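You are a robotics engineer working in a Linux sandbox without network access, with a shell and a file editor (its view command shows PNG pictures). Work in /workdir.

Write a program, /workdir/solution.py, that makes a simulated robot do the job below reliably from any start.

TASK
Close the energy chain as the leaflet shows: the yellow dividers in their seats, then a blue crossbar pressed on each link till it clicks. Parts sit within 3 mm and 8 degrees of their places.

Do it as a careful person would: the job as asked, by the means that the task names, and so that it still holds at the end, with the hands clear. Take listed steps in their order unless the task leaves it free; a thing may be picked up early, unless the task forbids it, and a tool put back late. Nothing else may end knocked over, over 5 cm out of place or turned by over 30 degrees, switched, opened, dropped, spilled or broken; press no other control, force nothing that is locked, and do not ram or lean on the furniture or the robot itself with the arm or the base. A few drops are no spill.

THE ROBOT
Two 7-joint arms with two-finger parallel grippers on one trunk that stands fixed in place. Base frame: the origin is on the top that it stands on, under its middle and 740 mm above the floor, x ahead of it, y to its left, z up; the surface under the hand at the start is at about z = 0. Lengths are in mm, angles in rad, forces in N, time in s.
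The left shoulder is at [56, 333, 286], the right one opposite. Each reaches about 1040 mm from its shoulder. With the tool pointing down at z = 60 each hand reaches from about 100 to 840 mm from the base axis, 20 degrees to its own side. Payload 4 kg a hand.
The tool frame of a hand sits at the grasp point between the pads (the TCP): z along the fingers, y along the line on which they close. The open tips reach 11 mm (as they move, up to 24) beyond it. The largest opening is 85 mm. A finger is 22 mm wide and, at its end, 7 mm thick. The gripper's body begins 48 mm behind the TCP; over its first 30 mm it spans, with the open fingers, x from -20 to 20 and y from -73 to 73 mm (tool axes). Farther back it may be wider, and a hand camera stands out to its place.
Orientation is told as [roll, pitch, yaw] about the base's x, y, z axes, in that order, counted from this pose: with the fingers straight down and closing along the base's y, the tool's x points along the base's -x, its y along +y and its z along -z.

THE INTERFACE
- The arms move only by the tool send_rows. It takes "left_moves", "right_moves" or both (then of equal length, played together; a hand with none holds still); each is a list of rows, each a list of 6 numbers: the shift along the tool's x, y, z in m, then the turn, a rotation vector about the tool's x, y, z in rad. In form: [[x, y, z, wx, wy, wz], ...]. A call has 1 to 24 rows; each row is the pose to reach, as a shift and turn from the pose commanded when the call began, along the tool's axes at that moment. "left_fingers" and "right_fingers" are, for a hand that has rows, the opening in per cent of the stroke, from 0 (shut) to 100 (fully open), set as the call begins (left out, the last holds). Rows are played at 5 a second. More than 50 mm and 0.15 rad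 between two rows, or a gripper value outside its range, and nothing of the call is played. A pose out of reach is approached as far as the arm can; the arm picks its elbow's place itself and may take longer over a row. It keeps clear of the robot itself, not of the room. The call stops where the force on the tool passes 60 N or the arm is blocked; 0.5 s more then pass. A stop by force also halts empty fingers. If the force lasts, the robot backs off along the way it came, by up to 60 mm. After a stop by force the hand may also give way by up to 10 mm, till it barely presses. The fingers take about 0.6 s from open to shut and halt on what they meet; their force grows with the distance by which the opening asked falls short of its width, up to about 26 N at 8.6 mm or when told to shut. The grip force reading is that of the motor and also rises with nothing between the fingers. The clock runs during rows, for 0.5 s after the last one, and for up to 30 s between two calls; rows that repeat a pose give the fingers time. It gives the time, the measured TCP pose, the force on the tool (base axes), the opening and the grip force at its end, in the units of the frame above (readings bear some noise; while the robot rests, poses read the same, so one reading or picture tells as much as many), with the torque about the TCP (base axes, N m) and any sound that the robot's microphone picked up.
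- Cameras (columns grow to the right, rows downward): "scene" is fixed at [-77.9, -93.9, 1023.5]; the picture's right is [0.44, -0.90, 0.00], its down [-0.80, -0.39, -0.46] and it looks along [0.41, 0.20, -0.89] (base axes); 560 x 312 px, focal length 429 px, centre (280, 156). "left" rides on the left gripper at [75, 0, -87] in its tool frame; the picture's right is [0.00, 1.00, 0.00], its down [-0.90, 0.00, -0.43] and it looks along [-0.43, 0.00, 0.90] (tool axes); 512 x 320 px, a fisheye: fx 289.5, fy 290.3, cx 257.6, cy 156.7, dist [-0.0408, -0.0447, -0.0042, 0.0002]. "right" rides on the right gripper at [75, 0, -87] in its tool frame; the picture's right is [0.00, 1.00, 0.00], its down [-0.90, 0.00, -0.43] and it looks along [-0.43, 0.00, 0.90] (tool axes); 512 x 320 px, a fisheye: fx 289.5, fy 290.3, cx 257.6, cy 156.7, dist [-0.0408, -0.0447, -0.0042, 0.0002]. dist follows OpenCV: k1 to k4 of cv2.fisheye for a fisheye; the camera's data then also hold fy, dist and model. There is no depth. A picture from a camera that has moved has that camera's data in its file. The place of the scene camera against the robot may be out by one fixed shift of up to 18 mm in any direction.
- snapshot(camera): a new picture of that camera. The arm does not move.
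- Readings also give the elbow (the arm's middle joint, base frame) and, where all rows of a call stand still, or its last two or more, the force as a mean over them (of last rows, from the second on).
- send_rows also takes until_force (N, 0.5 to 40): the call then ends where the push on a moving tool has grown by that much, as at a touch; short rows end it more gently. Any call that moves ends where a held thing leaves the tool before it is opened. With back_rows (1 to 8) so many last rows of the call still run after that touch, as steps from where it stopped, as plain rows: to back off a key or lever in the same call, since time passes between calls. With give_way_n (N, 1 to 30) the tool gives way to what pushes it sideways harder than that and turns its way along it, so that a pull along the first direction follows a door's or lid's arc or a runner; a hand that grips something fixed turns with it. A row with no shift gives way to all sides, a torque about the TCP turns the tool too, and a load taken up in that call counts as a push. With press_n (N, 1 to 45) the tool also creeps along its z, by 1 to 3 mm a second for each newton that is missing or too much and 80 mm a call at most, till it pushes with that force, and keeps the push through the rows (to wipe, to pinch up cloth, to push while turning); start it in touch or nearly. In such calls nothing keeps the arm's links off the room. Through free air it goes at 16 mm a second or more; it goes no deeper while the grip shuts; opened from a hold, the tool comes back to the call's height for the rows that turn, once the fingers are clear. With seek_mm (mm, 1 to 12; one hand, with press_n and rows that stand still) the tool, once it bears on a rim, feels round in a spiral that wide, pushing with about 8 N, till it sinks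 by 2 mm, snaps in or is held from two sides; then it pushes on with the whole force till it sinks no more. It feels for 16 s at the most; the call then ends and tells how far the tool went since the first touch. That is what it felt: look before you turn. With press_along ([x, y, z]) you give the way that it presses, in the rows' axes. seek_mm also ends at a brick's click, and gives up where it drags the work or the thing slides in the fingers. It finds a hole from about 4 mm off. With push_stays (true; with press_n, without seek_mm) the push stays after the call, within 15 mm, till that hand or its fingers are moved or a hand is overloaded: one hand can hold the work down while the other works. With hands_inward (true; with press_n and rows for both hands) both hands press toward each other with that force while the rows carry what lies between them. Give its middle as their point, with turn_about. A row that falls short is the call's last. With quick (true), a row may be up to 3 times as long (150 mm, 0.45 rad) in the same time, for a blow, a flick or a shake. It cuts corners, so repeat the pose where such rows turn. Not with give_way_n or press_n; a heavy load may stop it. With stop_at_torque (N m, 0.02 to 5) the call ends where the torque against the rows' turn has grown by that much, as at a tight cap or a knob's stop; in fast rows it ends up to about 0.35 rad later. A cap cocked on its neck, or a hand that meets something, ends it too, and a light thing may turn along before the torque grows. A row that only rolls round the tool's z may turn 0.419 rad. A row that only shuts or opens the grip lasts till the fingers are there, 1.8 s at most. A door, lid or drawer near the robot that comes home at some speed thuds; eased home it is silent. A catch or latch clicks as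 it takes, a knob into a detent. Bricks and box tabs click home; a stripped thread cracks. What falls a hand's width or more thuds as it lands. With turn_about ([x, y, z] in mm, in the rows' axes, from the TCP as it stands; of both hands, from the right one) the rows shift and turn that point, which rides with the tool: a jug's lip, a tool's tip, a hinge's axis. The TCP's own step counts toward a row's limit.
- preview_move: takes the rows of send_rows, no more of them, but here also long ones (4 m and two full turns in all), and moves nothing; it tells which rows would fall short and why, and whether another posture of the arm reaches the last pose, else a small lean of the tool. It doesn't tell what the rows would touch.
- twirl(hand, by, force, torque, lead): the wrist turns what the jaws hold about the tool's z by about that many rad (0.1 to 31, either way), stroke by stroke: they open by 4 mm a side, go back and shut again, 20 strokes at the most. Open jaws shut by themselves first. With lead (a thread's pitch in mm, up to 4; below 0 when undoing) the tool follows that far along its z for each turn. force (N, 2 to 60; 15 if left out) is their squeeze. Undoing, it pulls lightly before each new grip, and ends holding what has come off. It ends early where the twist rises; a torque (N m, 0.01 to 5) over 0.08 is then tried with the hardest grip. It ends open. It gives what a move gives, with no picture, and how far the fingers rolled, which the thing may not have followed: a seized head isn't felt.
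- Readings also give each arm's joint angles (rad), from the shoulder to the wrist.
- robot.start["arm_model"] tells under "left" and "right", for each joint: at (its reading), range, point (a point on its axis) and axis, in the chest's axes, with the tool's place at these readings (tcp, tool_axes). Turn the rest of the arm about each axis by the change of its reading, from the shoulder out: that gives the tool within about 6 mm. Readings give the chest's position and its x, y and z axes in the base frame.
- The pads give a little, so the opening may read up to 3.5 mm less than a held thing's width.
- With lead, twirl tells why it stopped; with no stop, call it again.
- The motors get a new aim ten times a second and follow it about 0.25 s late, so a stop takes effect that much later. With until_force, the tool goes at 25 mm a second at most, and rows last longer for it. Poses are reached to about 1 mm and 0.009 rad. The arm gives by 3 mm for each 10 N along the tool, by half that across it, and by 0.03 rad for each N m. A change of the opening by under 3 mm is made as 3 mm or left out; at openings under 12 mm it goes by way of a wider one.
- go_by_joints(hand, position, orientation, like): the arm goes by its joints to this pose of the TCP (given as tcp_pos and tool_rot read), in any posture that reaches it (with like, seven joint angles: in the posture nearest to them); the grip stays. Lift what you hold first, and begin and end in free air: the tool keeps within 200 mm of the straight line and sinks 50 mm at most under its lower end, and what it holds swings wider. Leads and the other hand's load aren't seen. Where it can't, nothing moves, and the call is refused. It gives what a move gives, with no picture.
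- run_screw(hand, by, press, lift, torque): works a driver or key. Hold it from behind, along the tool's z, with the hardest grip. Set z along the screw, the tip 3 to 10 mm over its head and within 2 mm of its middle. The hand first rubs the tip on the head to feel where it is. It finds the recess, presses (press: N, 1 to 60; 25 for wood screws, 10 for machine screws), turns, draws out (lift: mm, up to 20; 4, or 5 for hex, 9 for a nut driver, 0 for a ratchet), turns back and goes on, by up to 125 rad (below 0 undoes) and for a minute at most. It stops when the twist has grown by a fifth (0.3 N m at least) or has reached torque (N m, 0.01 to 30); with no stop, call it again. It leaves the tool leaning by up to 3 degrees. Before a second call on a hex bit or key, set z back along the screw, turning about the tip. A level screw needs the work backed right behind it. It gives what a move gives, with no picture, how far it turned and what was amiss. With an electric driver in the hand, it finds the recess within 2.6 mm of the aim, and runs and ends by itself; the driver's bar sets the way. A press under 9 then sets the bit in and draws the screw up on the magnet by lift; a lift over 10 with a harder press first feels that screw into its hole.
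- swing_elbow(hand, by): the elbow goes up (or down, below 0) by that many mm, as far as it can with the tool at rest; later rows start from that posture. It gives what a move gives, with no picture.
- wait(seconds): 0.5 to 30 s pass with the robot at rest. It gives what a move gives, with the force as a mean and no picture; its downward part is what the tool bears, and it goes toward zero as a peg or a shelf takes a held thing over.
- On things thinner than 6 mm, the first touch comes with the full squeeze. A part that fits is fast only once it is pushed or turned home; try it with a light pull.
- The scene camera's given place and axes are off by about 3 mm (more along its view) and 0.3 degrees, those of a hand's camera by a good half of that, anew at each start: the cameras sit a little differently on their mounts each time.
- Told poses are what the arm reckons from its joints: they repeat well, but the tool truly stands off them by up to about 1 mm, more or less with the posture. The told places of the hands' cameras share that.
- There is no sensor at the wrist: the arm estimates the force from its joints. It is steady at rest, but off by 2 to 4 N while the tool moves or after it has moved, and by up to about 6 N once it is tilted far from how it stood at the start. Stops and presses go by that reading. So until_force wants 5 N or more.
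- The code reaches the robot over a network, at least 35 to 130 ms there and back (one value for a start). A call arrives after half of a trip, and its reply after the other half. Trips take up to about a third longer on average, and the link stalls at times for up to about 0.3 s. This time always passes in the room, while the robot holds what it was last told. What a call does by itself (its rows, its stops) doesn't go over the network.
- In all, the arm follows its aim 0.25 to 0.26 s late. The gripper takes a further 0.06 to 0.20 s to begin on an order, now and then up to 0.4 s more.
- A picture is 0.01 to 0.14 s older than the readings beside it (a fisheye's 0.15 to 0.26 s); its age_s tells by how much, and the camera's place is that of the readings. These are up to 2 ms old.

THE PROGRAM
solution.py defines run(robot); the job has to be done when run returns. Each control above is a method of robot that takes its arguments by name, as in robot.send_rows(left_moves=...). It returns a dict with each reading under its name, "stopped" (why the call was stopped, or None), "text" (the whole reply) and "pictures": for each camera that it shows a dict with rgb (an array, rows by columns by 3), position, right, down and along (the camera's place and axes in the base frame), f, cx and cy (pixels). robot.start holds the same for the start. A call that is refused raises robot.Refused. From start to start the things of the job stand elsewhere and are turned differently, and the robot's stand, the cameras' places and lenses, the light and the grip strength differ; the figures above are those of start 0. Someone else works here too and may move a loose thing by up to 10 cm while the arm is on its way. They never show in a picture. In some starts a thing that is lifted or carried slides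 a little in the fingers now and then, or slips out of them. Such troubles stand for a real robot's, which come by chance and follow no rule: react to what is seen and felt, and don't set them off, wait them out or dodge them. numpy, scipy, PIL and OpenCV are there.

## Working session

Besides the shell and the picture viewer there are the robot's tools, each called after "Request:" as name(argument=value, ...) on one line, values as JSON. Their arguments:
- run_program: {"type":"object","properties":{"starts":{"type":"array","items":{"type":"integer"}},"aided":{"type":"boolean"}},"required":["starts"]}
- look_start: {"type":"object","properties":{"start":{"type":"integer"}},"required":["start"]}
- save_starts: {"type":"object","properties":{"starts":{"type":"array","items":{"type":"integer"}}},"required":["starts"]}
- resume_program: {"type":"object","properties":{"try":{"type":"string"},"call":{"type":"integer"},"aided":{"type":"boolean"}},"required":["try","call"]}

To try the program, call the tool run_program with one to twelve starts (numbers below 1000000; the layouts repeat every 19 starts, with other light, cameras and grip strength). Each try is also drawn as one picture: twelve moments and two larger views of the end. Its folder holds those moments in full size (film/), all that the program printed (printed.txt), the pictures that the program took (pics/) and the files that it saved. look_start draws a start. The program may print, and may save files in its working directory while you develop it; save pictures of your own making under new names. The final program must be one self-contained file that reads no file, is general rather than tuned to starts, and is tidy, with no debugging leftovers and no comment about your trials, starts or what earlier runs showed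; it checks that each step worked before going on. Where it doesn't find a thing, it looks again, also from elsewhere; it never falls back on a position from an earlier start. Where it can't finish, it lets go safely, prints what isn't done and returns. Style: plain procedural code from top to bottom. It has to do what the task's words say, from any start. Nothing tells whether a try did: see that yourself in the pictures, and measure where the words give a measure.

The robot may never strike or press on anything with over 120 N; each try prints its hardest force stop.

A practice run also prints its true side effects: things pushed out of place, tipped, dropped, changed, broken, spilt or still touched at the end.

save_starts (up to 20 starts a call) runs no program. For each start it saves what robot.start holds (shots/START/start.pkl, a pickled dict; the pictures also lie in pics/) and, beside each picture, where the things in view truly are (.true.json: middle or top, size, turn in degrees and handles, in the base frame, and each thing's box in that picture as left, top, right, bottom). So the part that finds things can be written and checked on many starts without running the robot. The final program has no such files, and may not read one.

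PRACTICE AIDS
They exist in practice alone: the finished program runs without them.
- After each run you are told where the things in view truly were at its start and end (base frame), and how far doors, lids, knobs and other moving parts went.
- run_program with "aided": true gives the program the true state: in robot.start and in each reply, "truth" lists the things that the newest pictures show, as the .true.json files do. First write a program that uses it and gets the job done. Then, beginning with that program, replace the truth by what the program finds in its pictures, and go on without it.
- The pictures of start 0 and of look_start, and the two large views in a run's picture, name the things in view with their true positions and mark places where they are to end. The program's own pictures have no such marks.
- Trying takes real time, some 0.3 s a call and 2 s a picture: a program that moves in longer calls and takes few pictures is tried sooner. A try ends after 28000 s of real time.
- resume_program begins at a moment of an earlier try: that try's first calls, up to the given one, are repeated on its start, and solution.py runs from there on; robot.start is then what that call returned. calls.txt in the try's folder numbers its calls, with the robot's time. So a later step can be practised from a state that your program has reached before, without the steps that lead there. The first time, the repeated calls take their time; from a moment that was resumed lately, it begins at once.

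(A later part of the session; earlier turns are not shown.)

```bash
cd /workdir; grep -n "^def " solution.py; sed -n '/^def run/,$p' solution.py
```

```text
94:def frame(pose):
105:def pose_of(matrix, near_yaw=0.0):
113:def wrap(angle):
117:def shift(x=0.0, y=0.0, z=0.0):
121:def turn(roll=0.0, pitch=0.0, yaw=0.0):
125:def both_ways(place):
130:def apply(matrix, points):
135:def angle_between(a, b):
139:def grown(boxes, margin):
143:def points_in(boxes, step=6.0):
149:def box_distance(points, boxes):
159:def hidden(points, eye, boxes):
168:def screened(points, eye, solids):
174:def rod_distance(points, start, end, radius):
182:def take_picture(hand):
188:def prepare(shot, hand, hand_frame, opening):
209:def colour_mask(pic, hues, saturation):
214:def part_masks(pic):
223:def chain_frame(hand=None):
229:def eye_of(pic):
234:def project(pic, points, eye=None):
242:def rays(pic, pixels):
252:def behind_hand(pic, points, margin=2.3):
261:def in_picture(pic, pixels, margin=4):
267:def sample(image, pixels):
271:def snap_to_edges(image, pixels, normals, reach):
285:def top_view(pic, image, grid):
292:def table_grid(height):
299:def chain_edges(eye):
335:def fit_chain(pic):
383:def believe(chain):
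389:def find_chain(pics):
419:def find_leaflets(pics):
450:def seat_frame(kind, number):
454:def middle_of(part):
458:def in_chain(point):
462:def tall_things():
467:def lookalikes(kind, parts=(), margin=2.0):
474:def unseen(pic, points, margin=0.0):
482:def unexplained(pic, kind, solids):
491:def find_blobs(pic, kind, mask):
507:def spots_of(pic, kind, solids):
519:def view_of(pic, blobs, points, solids, most=140):
530:def outline_gap(boxes, frames, view):
545:def clearance(boxes, frames):
553:def coverage(kind, boxes, place, pics):
561:def fit_part(kind, boxes, views, starts, pivot, spread):
602:def fit_near(pic, kind, boxes, place, pivot, spread, others=()):
612:def standing_parts(pic, kind):
626:def fit_lump(pics, kind, spots, cells, others):
647:def lying_parts(pics, kind, point):
671:def azimuth(hand, point):
677:def wrist_of(poses):
681:def easy_yaw(hand, pose):
686:def pose_for(hand, hand_frame):
690:def raised(pose, height):
694:def backed(pose, distance):
701:def hand_balls(opening):
714:def room(hand, poses, balls):
738:def clutter(poses, balls, but=()):
757:def hand_pose(hand):
765:def rows_for(hand, poses):
774:def send(hand, rows, opening=None, **options):
786:def set_fingers(hand, opening):
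790:def push(hand, force, rows=None, **options):
796:def follow(hand, poses, opening=None, **options):
805:def line(start, end, step=30.0):
810:def move(hand, pose, step=30.0, opening=None, **options):
816:def arc(hand, start, end):
832:def routes(hand, start, end, opening, lowest):
862:def reachable(hand, path):
870:def travel(hand, pose, opening=None, lowest=CRUISE, then=()):
880:def park(hand):
893:def view_pose(point, height, yaw, lean=0.44):
900:def survey(x):
911:def use(hand):
932:def view_costs(hand, point, distance):
945:def look_at(point, distance, count=3):
966:def parts_near(kind, point, radius):
970:def forget(parts):
974:def note_parts(pic):
984:def examine(kind, point):
1006:def known(kind):
1010:def search(kind, point=None):
1032:def find_again(kind, point):
1040:def sits(pic, kind, number):
1051:def make_grips(tips, thickness, costs, seats):
1063:def seat_grips(kind):
1069:def edge_points(kind):
1077:def pinch(part, tips):
1103:def odd_grips(part, count=2400):
1120:def slant_costs(frames, openings):
1132:def stance_costs(hand, frames, openings, least=0.0):
1153:def taking_costs(kind, places, grips):
1162:def seating_costs(kind, number, grips):
1169:def choose_part(kind, numbers):
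1183:def table_places(part, number):
1203:def choose_grip(part, number):
1228:def holding(grip):
1233:def go_over(pose, opening=None):
1244:def look_again(part):
1263:def take(part, grip):
1297:def see_in_hand(pic, kind, held):
1306:def set_down(kind, grip, held, place, into_seat):
1333:def carry(part, grip, held, number):
1355:def bring(part, hand, grip, number):
1375:def poise(spots):
1393:def drag(part):
1415:def advance(part, number):
1426:def press_home(number):
1445:def check_dividers():
1459:def open_seats(kind):
1463:def next_step():
1485:def run(robot):
def run(robot):
    job.robot, job.now, job.hand, job.dice = robot, robot.start, 'right', np.random.default_rng(0)
    job.calibrated, job.failed, job.load = set(), {hand: [] for hand in HANDS}, np.zeros((0, 4))
    job.leaflets, job.parts, job.seated = [], [], set()
    job.pressed, job.clicks, job.disturbed = {}, 0, True

    for x in (320, 260, 380):
        believe((x, 0, 0, 0))
        pics = survey(x)
        if find_chain(pics):
            break
    else:
        print('Not done: the chain was not found, so no part was set.')
        return
    job.leaflets = find_leaflets(pics)
    for pic in pics:
        pic.eye = eye_of(pic)
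        note_parts(pic)

    most, idle = 0, 0
    while idle < PATIENCE and next_step():
        idle = 0 if len(job.seated) > most else idle + 1
        most = max(most, len(job.seated))
    park(job.hand)

    undone = [f'a divider of link {number // 2 * 2 + 1} is not in its seat' for number in open_seats('divider')]
    undone += [f'link {number + 1} has no crossbar clicked on' for number in range(6) if not job.pressed.get(number)]
    print('Not done: ' + '; '.join(undone) if undone else 'Done: six dividers seated, six crossbars clicked on.')
```

```bash
cd /workdir; sed -n 1,92p solution.py; sed -n 1225,1485p solution.py
```

```text
"""Close the energy chain: six dividers into their seats, then a crossbar on each of the six links.

The hand cameras survey the table, and models of the chain and the parts are fitted to their pictures. Each part is
looked at again, gripped, measured in the hand, lowered by touch and seen in its seat; each crossbar is pressed till
it clicks. A part that was moved or has slipped is searched for and, if it can't go straight to its seat, set down
on the table and gripped anew.

Lengths are in mm, angles in rad. A pose is (x, y, z, roll, pitch, yaw), a frame its 4 x 4 matrix.
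Hand frame: origin at the TCP, x away from the camera, y along the closing line, z up to the wrist.
Chain frame: origin on the table under its middle, x toward the orange cable, y toward link 1.
Part frame: origin under the standing part, x along its long side, z up.
"""
import itertools
from types import SimpleNamespace

import cv2
import numpy as np
from numpy.linalg import inv, norm
from scipy.ndimage import label, map_coordinates
from scipy.optimize import linear_sum_assignment
from scipy.spatial.transform import Rotation

# The robot
HANDS = ('right', 'left')
SIDE = {'right': -1, 'left': 1}
SHOULDER = {hand: np.array([60.0, 330.0 * SIDE[hand], 286.0]) for hand in HANDS}
UPPER_ARM, FOREARM = 420.8, 314.4
WRIST = 309.5               # from the TCP up to the wrist's joint
TIP = 24.5                  # from the TCP down to the tips of nearly shut fingers
WIDE = 85.0
CAMERA = np.array([-75.0, 0.0, 87.0])
TOOL_AXES = np.diag([-1.0, 1.0, -1.0, 1.0])
PARKED = {'right': (380, -400, 330, 0, 0, -1.0), 'left': (165, 715, 330, 0, 0, 2.3)}

# Solids are lists of boxes, each from its lowest to its highest corner
BRACKET = [[(-100, -26, 60), (72, 26, 100)]]
BODY = np.array(BRACKET + [[(-40, -40, 0), (40, 40, 60)], [(16, 286, 0), (104, 374, 350)],
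                           [(16, -374, 0), (104, -286, 350)]])
CARD = np.array([[(0, -212, -5), (300, 212, 305)]])         # a leaflet and what it hides
CARD_LEAN = 0.54

# The chain
LINKS = (2.5 - np.arange(6)) * 55.0
SEAT_X, PLATE_Z, FLOOR_Z, RIM_Z, BAR_Z, WALL_Z = 12.8, 5.8, 12.1, 20.4, 35.5, 49.4
CABLES = ((28.7, 18.2, 4.6), (0.0, 21.1, 3.7), (-28.7, 18.2, 4.6))      # x, z, radius
SEATS = {                   # in the leaflet's order
    'divider': [(x, y, FLOOR_Z, 0, 0, np.pi / 2) for y in LINKS[::2] for x in (SEAT_X, -SEAT_X)],
    'crossbar': [(0, y, BAR_Z, 0, 0, 0) for y in LINKS],
}
NUTS = np.array([[(x - r, y - 4.5, z - r), (x + r, y + 4.5, z + r)] for x, z, r in CABLES for y in (-172.5, 172.5)])
PLATE = [[(-61, -200, 0), (61, 200, PLATE_Z)]]
TROUGH = np.array(PLATE + [[(35.9, -188, 0), (45.9, 188, WALL_Z)], [(-45.9, -188, 0), (-35.9, 188, WALL_Z)],
                           [(-40, 177, 0), (40, 190, 32)], [(-40, -190, 0), (40, -177, 32)], *NUTS]
                  + [[(-36, y - 13.9, 0), (36, y + 13.9, FLOOR_Z)] for y in LINKS]
                  + [[(x - wide * r, -177, z - high * r), (x + wide * r, 177, z + high * r)]
                     for x, z, r in CABLES for wide, high in ((1, 0.35), (0.76, 0.76), (0.35, 1))])
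CHAIN = np.r_[TROUGH, [[(-21, y - 11, 0), (21, y + 11, RIM_Z)] for y in LINKS[::2]]]      # with the seats
FIRST_DOUBT = np.diag(np.r_[5, 5, 0.4, 0.02, np.repeat([1.2, 0.003], 3)] ** 2)      # see believe

# The parts
SHAPE = {
    'divider': np.array([[(-9, -6, 0), (9, 6, 8)], [(-9, -2, 0), (9, 2, 29)]], float),
    'crossbar': np.array([[(-42, -10, 8.5), (42, 10, 14.5)], [(-42, -10, 0), (-36.3, 10, 14.5)],
                          [(36.3, -10, 0), (42, 10, 14.5)]]),
}
SEATED = {                  # what shows of them in their seats
    'divider': np.array([[(-9, -6, 6), (9, 6, 8)], [(-9, -2, 6), (9, 2, 29)]], float),
    'crossbar': np.array([[(-42, -10, 12), (42, 10, 14.5)], [(-36, -10, 8.5), (36, 10, 14.5)]]),
}
MIDDLE = {'divider': np.array([0, 0, 11.0]), 'crossbar': np.array([0, 0, 10.0])}
SIZE = {'divider': 20.0, 'crossbar': 44.0}                  # the root of the area that a part shows
GRIP_Z = {'divider': 17.0, 'crossbar': 7.0}                 # the fingertips above the part's underside
THICKNESS = {'divider': 4.0, 'crossbar': 20.0}              # between the fingers
PRESSES = ((0, 30), (0, 40), (30, 30), (-30, 30))           # where along a crossbar to press, and how hard (N)
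LEANS = (0, 0.15, -0.15, 0.3, -0.3, 0.45, -0.45, 0.6, -0.6)
RESTS = {                   # how a part can be set down: z, roll, pitch, yaw, and the regrips from there to standing
    'divider': ((0, 0, 0, 0, 0), (2, 0, 0.22, 0, 0.05), (5, 0.2, 0, 0, 0.1), (9, 0.2, 0, 0, 0.2),
                (7, 1.76, 0, np.pi / 2, 1), (9, 0, np.pi / 2, 0, 1)),
    'crossbar': ((0, 0, 0, 0, 0), (8.4, 0, 0.2, 0, 0.1), (42, 0, np.pi / 2, 0, 1), (10, np.pi / 2, 0, 0, 2),
                 (14.5, np.pi, 0, 0, 2)),
}
PATIENCE = 40               # steps in a row that may pass without one more part in its seat
CRUISE = 110.0              # the least height at which a hand crosses the table
HOVER = 45.0                # over a part or its place, on the way there and back
GAP = 20.0                  # over its place, for the last look at a held part
NARROW = 6.0                # how much wider than a part the fingers open where there is little room
LET_GO = {True: 9.0, False: 26.0}       # how far the fingers open from a part: in its seat, and on the table

job = SimpleNamespace()     # the robot, its last readings and all that is known of the table


# ---------------------------------------------------------------- geometry

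# ---------------------------------------------------------------- handling the parts

def holding(grip):
    width = job.now[job.hand + '_gripper_width']
    return width > 1.2 and (abs(width - grip['thickness']) < 3 or not grip['seats'])


def go_over(pose, opening=None):
    """Brings the hand above a pose to which it can then go down; notes the pose if it can't."""
    hand, over = job.hand, backed(pose, HOVER)
    if norm(over[:2] - hand_pose(hand)[:2]) < 15 and np.abs(over - hand_pose(hand))[3:].sum() < 0.3:
        return move(hand, over, opening=opening)
    if travel(hand, over, opening, then=[line(over, pose)]):
        return True
    job.failed[hand].append(pose)
    return False


def look_again(part):
    """Puts a part's place right by a view from where the hand stands. Tells whether it is still there."""
    kind, middle, pic = part.kind, middle_of(part), take_picture(job.hand)
    forget([part])
    if part.sure:
        seen, cover = coverage(kind, SHAPE[kind], part.frame, [pic])
        find = fit_near(pic, kind, SHAPE[kind], part.frame, shift(*middle), (1, 1, 0, 0, 0, 0.02), job.parts)
        finds = [find] if find is not None and find.misfit < 0.7 and find.cover > 0.8 else []
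        finds += [part] if seen < 0.5 or cover > 0.75 else []
    else:
        finds = [find for find in note_parts(pic) if find.kind == kind and norm(middle_of(find) - middle) < 19]
    if finds:
        forget(parts_near(kind, middle_of(finds[0]), 12))
        part.frame = min(both_ways(finds[0].frame), key=lambda place: angle_between(place, part.frame))
        part.misfit, part.doubt = finds[0].misfit, finds[0].doubt
        job.parts.append(part)
    return bool(finds)


def take(part, grip):
    """Looks at a part from close by, grips it and lifts it. Gives its frame in the hand, or None."""
    hand, kind = job.hand, part.kind
    pose = pose_for(hand, part.frame @ grip['frame'])
    for _ in range(3):
        if not go_over(pose, grip['opening']):
            return None
        if not look_again(part):
            job.failed[hand].append(pose)
            find_again(kind, middle_of(part))
            return None
        aimed, pose = pose, pose_for(hand, part.frame @ grip['frame'])
        if np.isinf(stance_costs(hand, frame(pose[None]), grip['opening'], -1)[0]):
            job.failed[hand].append(aimed)
            return None
        if norm(pose[:2] - aimed[:2]) < 6 and abs(wrap(pose[5] - aimed[5])) < 0.25:
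            break
    move(hand, backed(pose, 25))
    move(hand, pose, 8, until_force=8)
    miss = pose_of(inv(frame(hand_pose(hand))) @ frame(pose))
    forget([part])
    if norm(miss[:3]) < 3:
        set_fingers(hand, 0)
        if holding(grip) and (not in_chain(pose[:3]) or move(hand, backed(pose, 20), 5, until_force=15)):
            move(hand, backed(pose, HOVER), 15)
            if holding(grip):
                return frame(miss * (1, 0, 1, 0, 1, 0)) @ inv(grip['frame'])
    job.failed[hand].append(pose)
    set_fingers(hand, grip['opening'])
    move(hand, backed(pose, HOVER))
    find_again(kind, middle_of(part))
    return None


def see_in_hand(pic, kind, held):
    """A part's frame in the hand, put right for how it has slid between the pads."""
    tips = pic.hand_frame @ shift(z=-TIP)
    part = fit_near(pic, kind, SHAPE[kind], pic.hand_frame @ held, tips, (1, 0.3, 1, 0, 0.02, 0))
    if part is None or part.misfit > 0.7 or part.seen > 0 and part.cover < 0.8:
        return held
    return inv(pic.hand_frame) @ part.frame


def set_down(kind, grip, held, place, into_seat):
    """Carries a held part over a place, looks, and lowers it by touch. Tells whether it stands there."""
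    hand, on_chain = job.hand, inv(chain_frame()) @ place
    first = pose = pose_for(hand, place @ inv(held))
    if not go_over(pose):
        return False
    for attempt in range(3):
        move(hand, backed(pose, GAP), 15)
        if not holding(grip):
            return False
        pic = take_picture(hand)
        chain = fit_chain(pic) if into_seat else None
        held[:] = see_in_hand(pic, kind, held)
        pose = pose_for(hand, (chain_frame() if chain is None else chain) @ on_chain @ inv(held))
        if np.isinf(stance_costs(hand, frame(pose[None]), grip['thickness'], -1.5)[0]):
            break
        move(hand, backed(pose, GAP - 4), 15)
        move(hand, backed(pose, -3), 3, until_force=8)
        if into_seat and hand_pose(hand)[2] - pose[2] > 2 and holding(grip):
            push(hand, 14, seek_mm=3 + attempt)
        if hand_pose(hand)[2] - pose[2] < 3.5 or not into_seat:
            return holding(grip)
    job.failed[hand] += [first, pose]
    move(hand, backed(first, HOVER), 15)
    return False


def carry(part, grip, held, number):
    """Sets a held part into its seat, or else on the table. Gives the place, and whether it is the seat."""
    kind = part.kind
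    points = apply(held, points_in(SHAPE[kind], 12))
    job.load = np.c_[points, np.ones(len(points))]
    for into_seat in (True, False)[not grip['seats']:]:
        options = [(both_ways(seat_frame(kind, number)), np.zeros(2))] if into_seat else table_places(part, number)
        places, onward = (np.concatenate(column) for column in zip(*options))
        for _ in range(2 if into_seat else 10):
            costs = stance_costs(job.hand, places @ inv(held), grip['thickness'] + LET_GO[into_seat]) + onward
            if np.isinf(costs.min()) or not holding(grip):
                break
            if set_down(kind, grip, held, places[costs.argmin()], into_seat):
                return places[costs.argmin()], into_seat
        if not holding(grip):
            return None, False
    back = pose_for(job.hand, part.frame @ inv(held))
    travel(job.hand, backed(back, HOVER))
    move(job.hand, raised(hand_pose(job.hand), back[2] - hand_pose(job.hand)[2]), 6, until_force=8)
    return None, False


def bring(part, hand, grip, number):
    """Moves a part on toward its seat, and sees where it has come to rest."""
    kind = part.kind
    use(hand)
    held = take(part, grip)
    if held is None:
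        return
    place, in_seat = carry(part, grip, held, number)
    job.load = np.zeros((0, 4))
    pose, width = hand_pose(hand), job.now[hand + '_gripper_width']
    set_fingers(hand, width + (NARROW if place is None else LET_GO[in_seat]))
    move(hand, backed(pose, max(min(HOVER, 130 - pose[2]), 0)), 15)
    if in_seat and sits(take_picture(hand), kind, number):
        job.seated.add((kind, number))
    elif place is not None:
        find_again(kind, apply(place, MIDDLE[kind]))
    else:
        search(kind, apply(frame(pose), (0, 0, -TIP)))


def poise(spots):
    """Brings the shut fingertips just over one of these frames. Gives the pose in which they touch it, or None."""
    stances = [turn(pitch=lean) @ shift(11 * np.sign(-lean), 0, TIP) for lean in LEANS]
    frames = np.array([spot @ stance for spot in spots for stance in stances])
    for _ in range(6):
        costs = np.array([stance_costs(hand, shift(z=4) @ frames, 0) + 100 * (hand != job.hand) for hand in HANDS])
        costs += [10 * angle_between(option, frame(hand_pose(job.hand))) for option in frames]
        row, index = np.unravel_index(costs.argmin(), costs.shape)
        if np.isinf(costs.min()):
            break
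        use(HANDS[row])
        pose = pose_for(job.hand, frames[index])
        if go_over(raised(pose, 4), 0):
            move(job.hand, raised(pose, 8))
            return pose
    return None


def drag(part):
    """Draws a part that can't be gripped a little way along under the fingertips. Tells whether they reached it."""
    points = apply(part.frame, edge_points(part.kind))
    tops = points[points[:, 2] > points[:, 2].max() - 1.5]
    top = tops[norm(tops - job.dice.choice(tops), axis=1) < 25].mean(0)
    pose = poise(shift(*top) @ turn(yaw=pose_of(chain_frame())[5] + np.arange(8) * np.pi / 4))
    if pose is None:
        return False
    ways = apply(turn(yaw=pose_of(chain_frame())[5] + np.arange(8) * np.pi / 4), [[22, 0, 0]])[:, 0]
    shifts = frame(np.c_[ways, 0 * ways])
    costs = np.minimum(stance_costs(job.hand, shifts @ frame(raised(pose, 4)), 0), 500)
    costs += job.dice.uniform(0, 15, len(ways)) - 3 * np.minimum(clearance(SHAPE[part.kind], shifts @ part.frame), 0)
    way = np.r_[ways[costs.argmin()], 0, 0, 0]
    push(job.hand, 5)
    push(job.hand, 5, rows_for(job.hand, line(hand_pose(job.hand), hand_pose(job.hand) + way, 2)))
    move(job.hand, raised(hand_pose(job.hand) - way / 3, 3), 3)
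    move(job.hand, raised(hand_pose(job.hand), HOVER), 8)
    forget([part])
    find_again(part.kind, middle_of(part))
    return True


def advance(part, number):
    """Takes a part one step nearer to a seat. Tells whether a hand could get at it."""
    hand, grip = choose_grip(part, number)
    if hand is None or grip['cost'] > job.dice.uniform(100, 400):
        if drag(part):
            return True
    if hand is not None:
        bring(part, hand, grip, number)
    return hand is not None


def press_home(number):
    """Presses on a seated crossbar with the shut fingertips till it clicks, or finds it again if it isn't down."""
    seat = seat_frame('crossbar', number)
    for x, force in PRESSES:
        pose = poise(both_ways(seat @ shift(x, 0, SHAPE['crossbar'][..., 2].max())))
        if pose is None:
            continue
        push(job.hand, force)
        proud = hand_pose(job.hand)[2] - pose[2]
        move(job.hand, raised(pose, HOVER))
        if abs(proud) > 2.5 and not job.clicks:
            job.seated.discard(('crossbar', number))
            find_again('crossbar', apply(seat, MIDDLE['crossbar']))
            return
        if job.clicks:
            break
    job.pressed[number], job.clicks = job.clicks > 0, 0


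def check_dividers():
    """Looks at the dividers that no crossbar covers yet, and finds again each that isn't in its seat."""
    job.disturbed = False
    for link in (0, 2, 4):
        if ('crossbar', link) not in job.seated:
            pics = look_at(apply(chain_frame(), (0, LINKS[link], RIM_Z)), 90, 2)
            for number in (link, link + 1):
                if all([sits(pic, 'divider', number) for pic in pics]):
                    job.seated.add(('divider', number))
                else:
                    find_again('divider', apply(seat_frame('divider', number), MIDDLE['divider']))
    job.disturbed = False


def open_seats(kind):
    return [number for number in range(6) if (kind, number) not in job.seated]


def next_step():
    """Does what is due next. Tells whether there is reason to go on."""
    strays = [part for part in job.parts if in_chain(middle_of(part))]
    unpressed = [number for number in range(6) if ('crossbar', number) in job.seated and number not in job.pressed]
    kind = 'divider' if open_seats('divider') else 'crossbar'
    if strays and advance(strays[0], (open_seats(strays[0].kind) + [0])[0]):
        return True
    if kind == 'crossbar' and job.disturbed:
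        check_dividers()
    elif kind == 'crossbar' and unpressed:
        press_home(unpressed[0])
    elif not open_seats(kind):
        return False
    elif any(part.kind == kind for part in job.parts):
        part = choose_part(kind, open_seats(kind))
        if not advance(part, open_seats(kind)[0]):
            forget([part])
    else:
        return search(kind)
    return True


def run(robot):
```

```bash
cd /workdir; cat > /tmp/sheet.py <<'E'
import sys
from PIL import Image, ImageDraw
out=sys.argv[1]; cols=int(sys.argv[2]); sc=float(sys.argv[3]); fs=sys.argv[4:]
w,h=int(512*sc),int(320*sc)
rows=(len(fs)+cols-1)//cols
S=Image.new('RGB',(cols*w,rows*h))
for i,f in enumerate(fs):
    im=Image.open(f).convert('RGB').resize((w,h),Image.LANCZOS)
    d=ImageDraw.Draw(im); d.rectangle((0,0,190,12),fill=(0,0,0)); d.text((2,0),f.split('/')[1][-7:]+' '+f.split('/')[-1],fill=(255,255,255))
    S.paste(im,((i%cols)*w,(i//cols)*h))
S.save(out)
E
P=runs/021_start; python3 /tmp/sheet.py /tmp/d55.png 3 1.2 ${P}55/pics/{177,182,185,189,192,197}_left.png; python3 /tmp/sheet.py /tmp/d59.png 3 1.2 ${P}59/pics/{179,184,187,191,194,199}_left.png;  python3 /tmp/sheet.py /tmp/d61.png 3 1.2 ${P}61/pics/{181,185,189,193,196,201}_left.png; python3 /tmp/sheet.py /tmp/d62.png 3 1.2 ${P}62/pics/{173,177,180,185,188,192}_right.png
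```

```text
(no output)
```

View /tmp/d55.png

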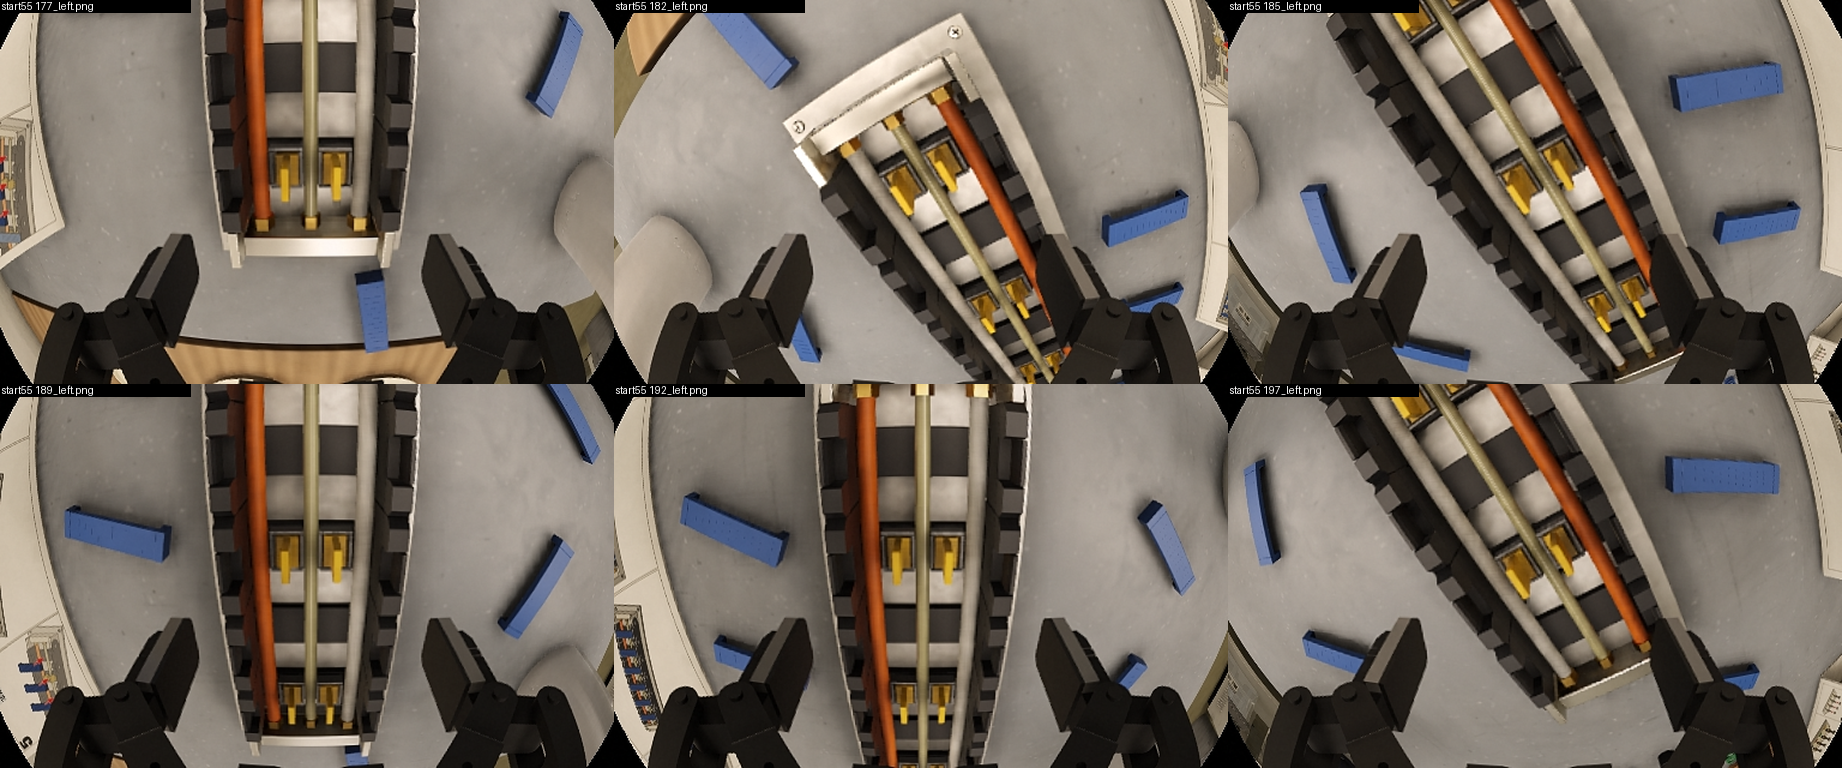

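View /tmp/d59.png

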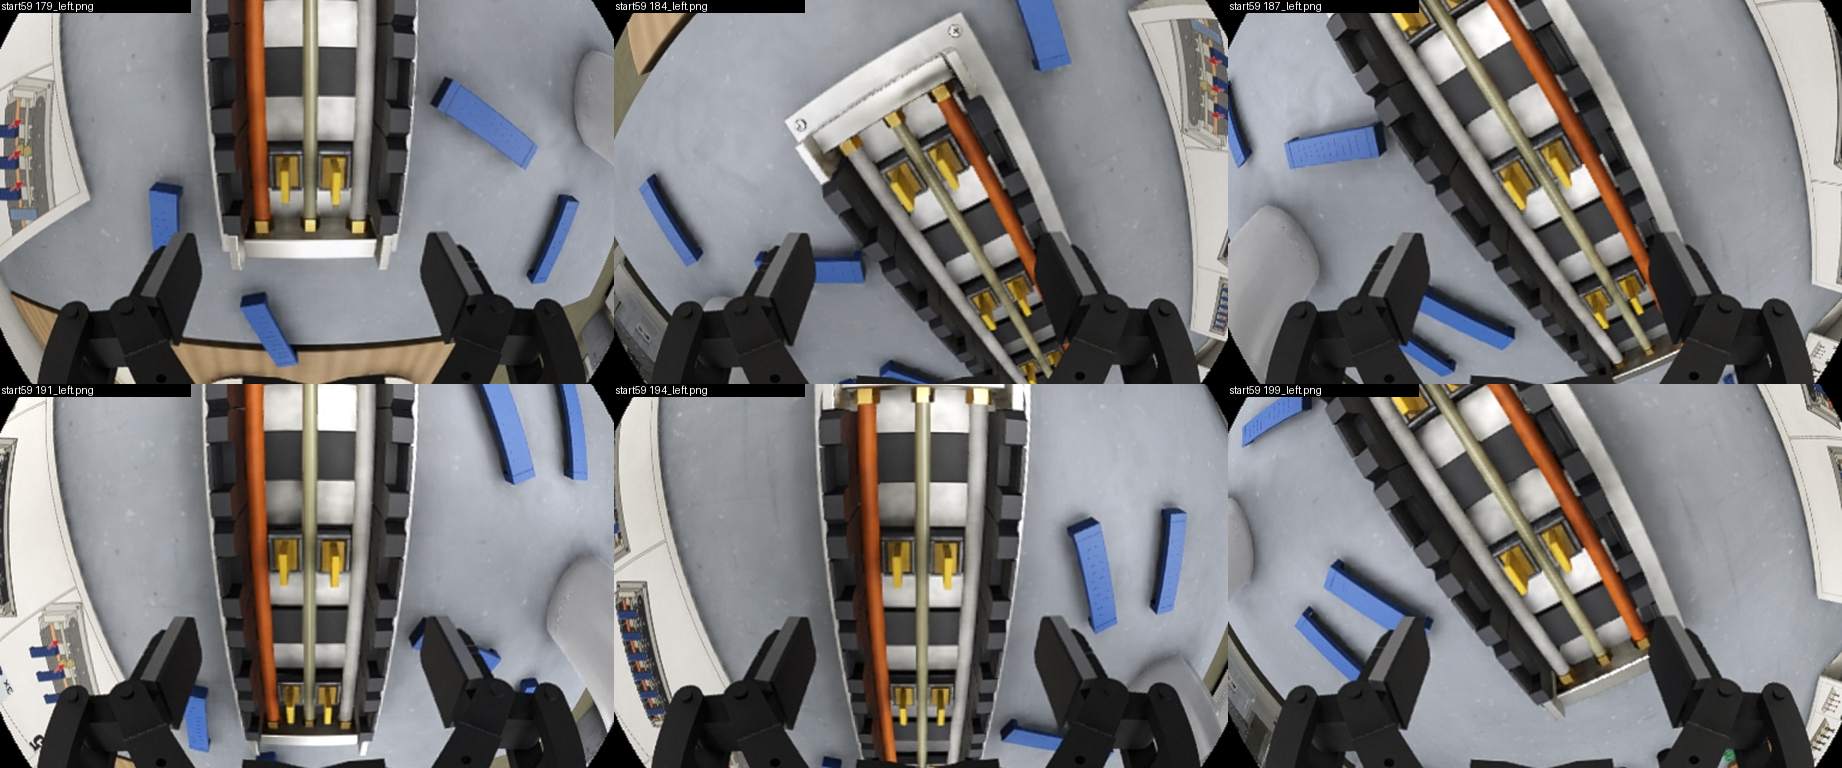

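View /tmp/d61.png

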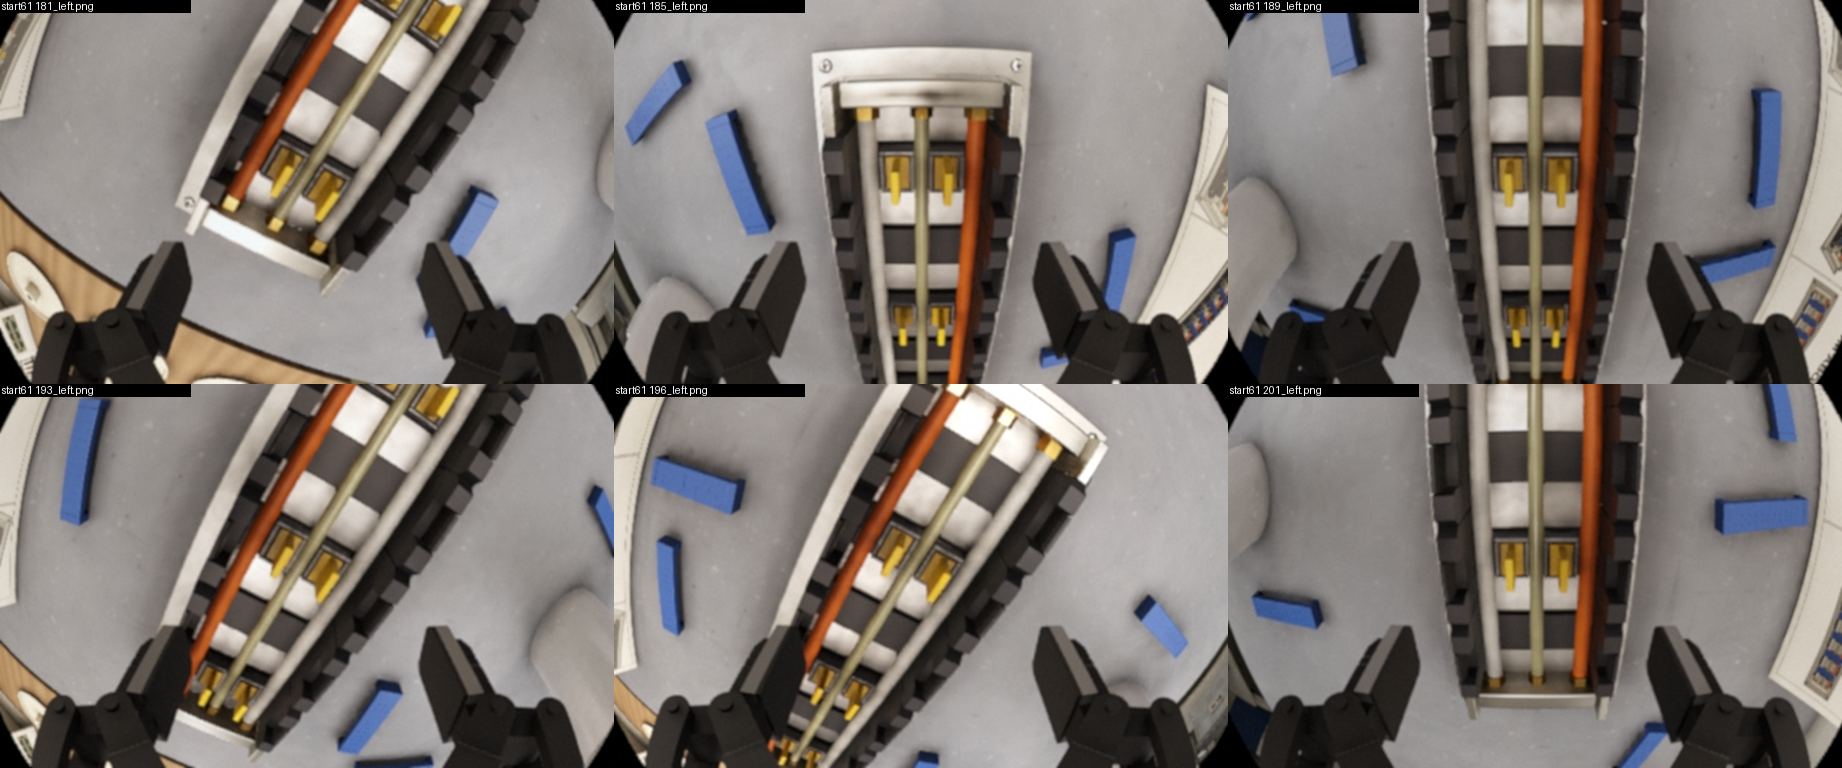

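View /tmp/d62.png

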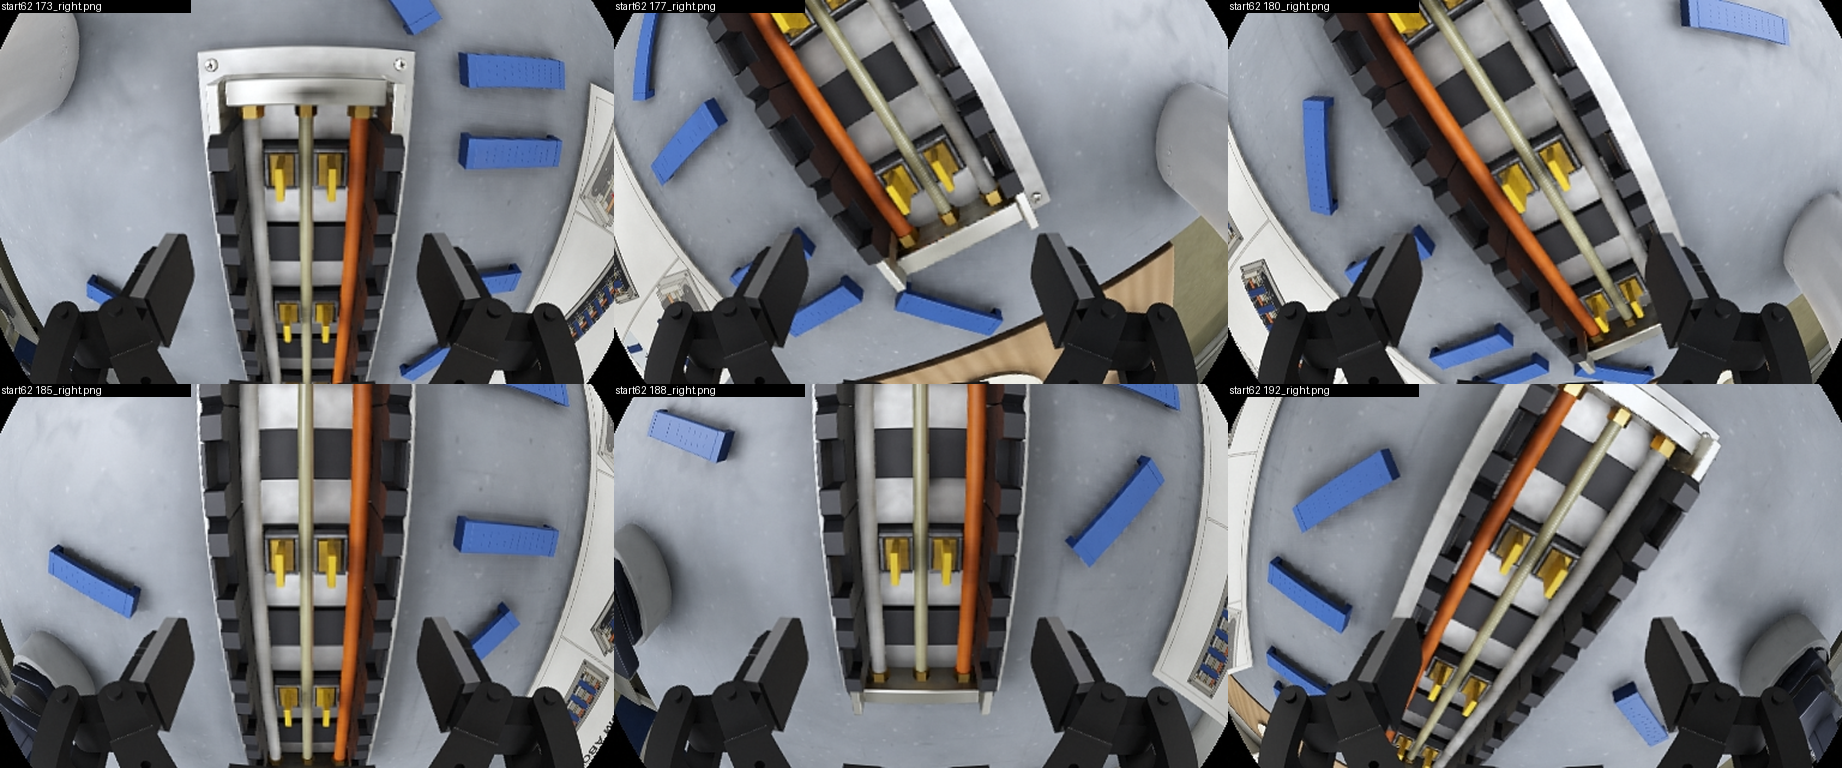

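```bash
cd /workdir; for s in 55 56 57 58 59 60 61 62 63 64 65 66; do echo == $s $(ls runs/021_start$s/pics/*.png | wc -l) $(wc -l < runs/021_start$s/calls.txt); ls runs/021_start$s/pics/*.png | xargs -n1 basename | sed 's/_left.png/L/;s/_right.png/R/;s/_scene.png/S/' | tr '\n' ' '; echo; done; ls runs/021_start66; head -5 runs/021_start66/calls.txt
```

```text
== 55 58 298
000L 000R 000S 007L 011L 014L 020R 023R 027R 030R 034R 038R 041R 046R 057R 063R 067R 076R 083R 086R 096R 102R 105R 115R 122R 128L 132L 135L 140L 150L 156L 159L 168L 174L 177L 182L 185L 189L 192L 197L 200L 209L 214L 222L 230L 236L 243L 252L 257L 269R 279R 285R 292R 301R 306R 315R 324R 330R 
== 56 68 336
000L 000R 000S 007L 011L 014L 020R 023R 027R 030R 034R 038R 041R 045R 054R 060R 068L 071L 075L 078L 084L 093L 101L 105L 108L 114R 123R 129R 133R 142R 147R 151R 160R 165R 171L 180L 185L 188L 197L 203L 206L 210L 214L 218L 221L 226L 229L 237L 243L 250L 259L 264L 272L 281L 286L 293L 297L 301L 304L 309L 318L 324L 332L 342L 347L 355L 363L 368L 
== 57 65 328
000L 000R 000S 007L 011L 014L 020R 023R 027R 030R 034R 038R 041R 045R 056R 062R 065R 075R 081R 089L 092L 096L 101L 110L 116L 120L 129L 134L 138L 147L 153L 156L 165L 171L 174L 179L 182L 186L 189L 194L 197L 206L 212L 219L 228L 233L 241L 250L 257L 265L 275L 281L 288L 300L 304L 309L 312L 316L 319L 324L 333L 339L 349R 358R 363R 
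== 58 63 313
000L 000R 000S 006L 009L 012L 018R 021R 025R 028R 032R 036R 039R 043R 053R 059R 064R 075R 081R 089L 092L 096L 101L 110L 116L 122R 131R 137R 141R 150R 155R 159R 168R 173R 176R 181R 184R 188R 192R 196R 201R 204R 207R 212R 215R 222L 231L 236L 244L 253L 258L 266L 274L 281L 288L 298L 303L 311L 319L 325L 332L 340L 346L 
== 59 73 377
000L 000R 000S 007L 011L 014L 020R 023R 027R 030R 037L 042L 047L 057L 063L 068L 078L 084L 089L 098L 104L 110R 114R 117R 121R 130R 136R 143L 153L 158L 162L 171L 176L 179L 184L 187L 191L 194L 199L 202L 211L 216L 224L 233L 238L 249R 259R 264R 272R 281R 287R 294R 306R 310R 314R 317R 321R 324R 329R 337R 342R 353L 356L 359L 364L 368L 378L 388R 393R 397R 401R 410R 415R 
== 60 59 293
000L 000R 000S 007L 011L 014L 020R 023R 026R 030R 034R 037R 041R 044R 054R 061R 065R 074R 080R 088L 091L 095L 100L 109L 115L 118L 127L 133L 136L 138L 148L 153L 157L 166L 171L 174L 179L 182L 187L 190L 194L 199L 208L 213L 221L 230L 235L 244L 252L 258L 265L 274L 279L 287L 295L 301L 308L 317L 322L 
== 61 57 301
000L 000R 000S 007L 011L 014L 020R 023R 026R 030R 038L 043L 048L 057L 063L 067L 078L 084L 088L 099L 105L 108L 119L 125L 130L 139L 144L 150R 153R 157R 160R 169R 174R 181L 185L 189L 193L 196L 201L 204L 213L 220L 227L 236L 241L 250L 259L 264L 271L 280L 285L 293L 302L 307L 318R 326R 331R 
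== 62 61 303
000L 000R 000S 007L 011L 014L 020R 023R 027R 030R 034R 038R 041R 045R 048R 058R 065R 068R 078R 085R 090R 100R 106R 109R 115R 125R 131R 135R 146R 152R 155R 164R 169R 173R 177R 180R 185R 188R 192R 196R 206R 211R 219R 228R 233R 243R 252R 257R 265R 273R 279R 287R 290R 295R 298R 302R 311R 316R 323R 332R 337R 
== 63 81 397
000L 000R 000S 007L 011L 014L 020R 023R 027R 030R 034R 038R 041R 045R 055R 061R 065R 075R 082R 086R 095R 101R 105R 118R 122R 127R 130R 135R 138R 143R 153R 161R 165R 170R 177L 180L 184L 188L 197L 202L 206L 214L 220L 223L 232L 237L 240L 245L 248L 252L 255L 260L 264L 273L 278L 285L 289L 293L 296L 299L 308L 315L 322L 332L 337L 344L 356L 360L 363L 366L 371L 374L 377L 387L 392L 400L 409L 414L 421L 430L 435L 
== 64 63 316
000L 000R 000S 007L 011L 014L 020R 023R 026R 030R 038L 041L 045L 048L 059L 065L 069L 080L 086L 089L 099L 105L 108L 118L 124L 127L 130L 135L 138L 142L 153L 161L 164L 173L 179L 182L 186L 190L 194L 197L 202L 205L 214L 219L 227L 234L 238L 242L 246L 255L 261L 269L 277L 283L 290L 299L 304L 311L 320L 325L 334L 343L 349L 
== 65 58 301
000L 000R 000S 007L 011L 014L 020R 023R 026R 030R 034R 037R 041R 044R 054R 060R 063R 073R 080R 089L 092L 096L 101L 111L 117L 120L 130L 135L 139L 148L 154L 157L 166L 172L 175L 178L 182L 185L 188L 193L 200R 208R 214R 225L 234L 239L 250R 259R 264R 274R 283R 289R 297R 307R 313R 321R 330R 335R 
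== 66 103 509
000L 000R 000S 007L 011L 014L 020R 023R 027R 030R 034R 038R 041R 045R 055R 060R 067R 072R 082R 090R 095R 098R 102R 107R 110R 114R 124R 136L 140L 143L 146L 151L 154L 159L 170L 177L 182L 185L 191R 199R 205R 208R 217R 225R 229R 233R 237R 245R 251R 254R 262R 269R 272R 281R 286R 289R 298R 303R 306R 311R 314R 317R 325R 331R 334R 338R 341R 345R 348R 353R 357R 366R 372R 380R 392R 395R 399R 402R 406R 410R 413R 416R 420R 423R 427R 437R 441R 444R 447R 456R 461R 471L 480L 485L 492L 500L 505L 514L 522L 527L 536L 545L 550L 
calls.txt
film
film.png
pics
printed.txt
solution.py
1 0.1 s preview_move
2 3.1 s send_rows
3 3.3 s preview_move
4 8.1 s send_rows
5 12.9 s send_rows
```

```bash
cd /workdir; P=runs/021_start; f(){ s=$1; shift; for n in "$@"; do ls ${P}$s/pics/${n}_*.png; done; }
python3 /tmp/sheet.py /tmp/a66.png 5 0.75 $(f 66 072 082 090 095 098 102 107 110 114 124 136 140 143 146 151 154 159 170 177 182 185 191 199 205 208)
python3 /tmp/sheet.py /tmp/b66.png 5 0.75 $(f 66 217 225 229 233 237 245 251 303 306 311 314 317 325 331 372 380 392 395 399 402 410 423 427 437 441 444 447 456 461 471)
```

```text
(no output)
```

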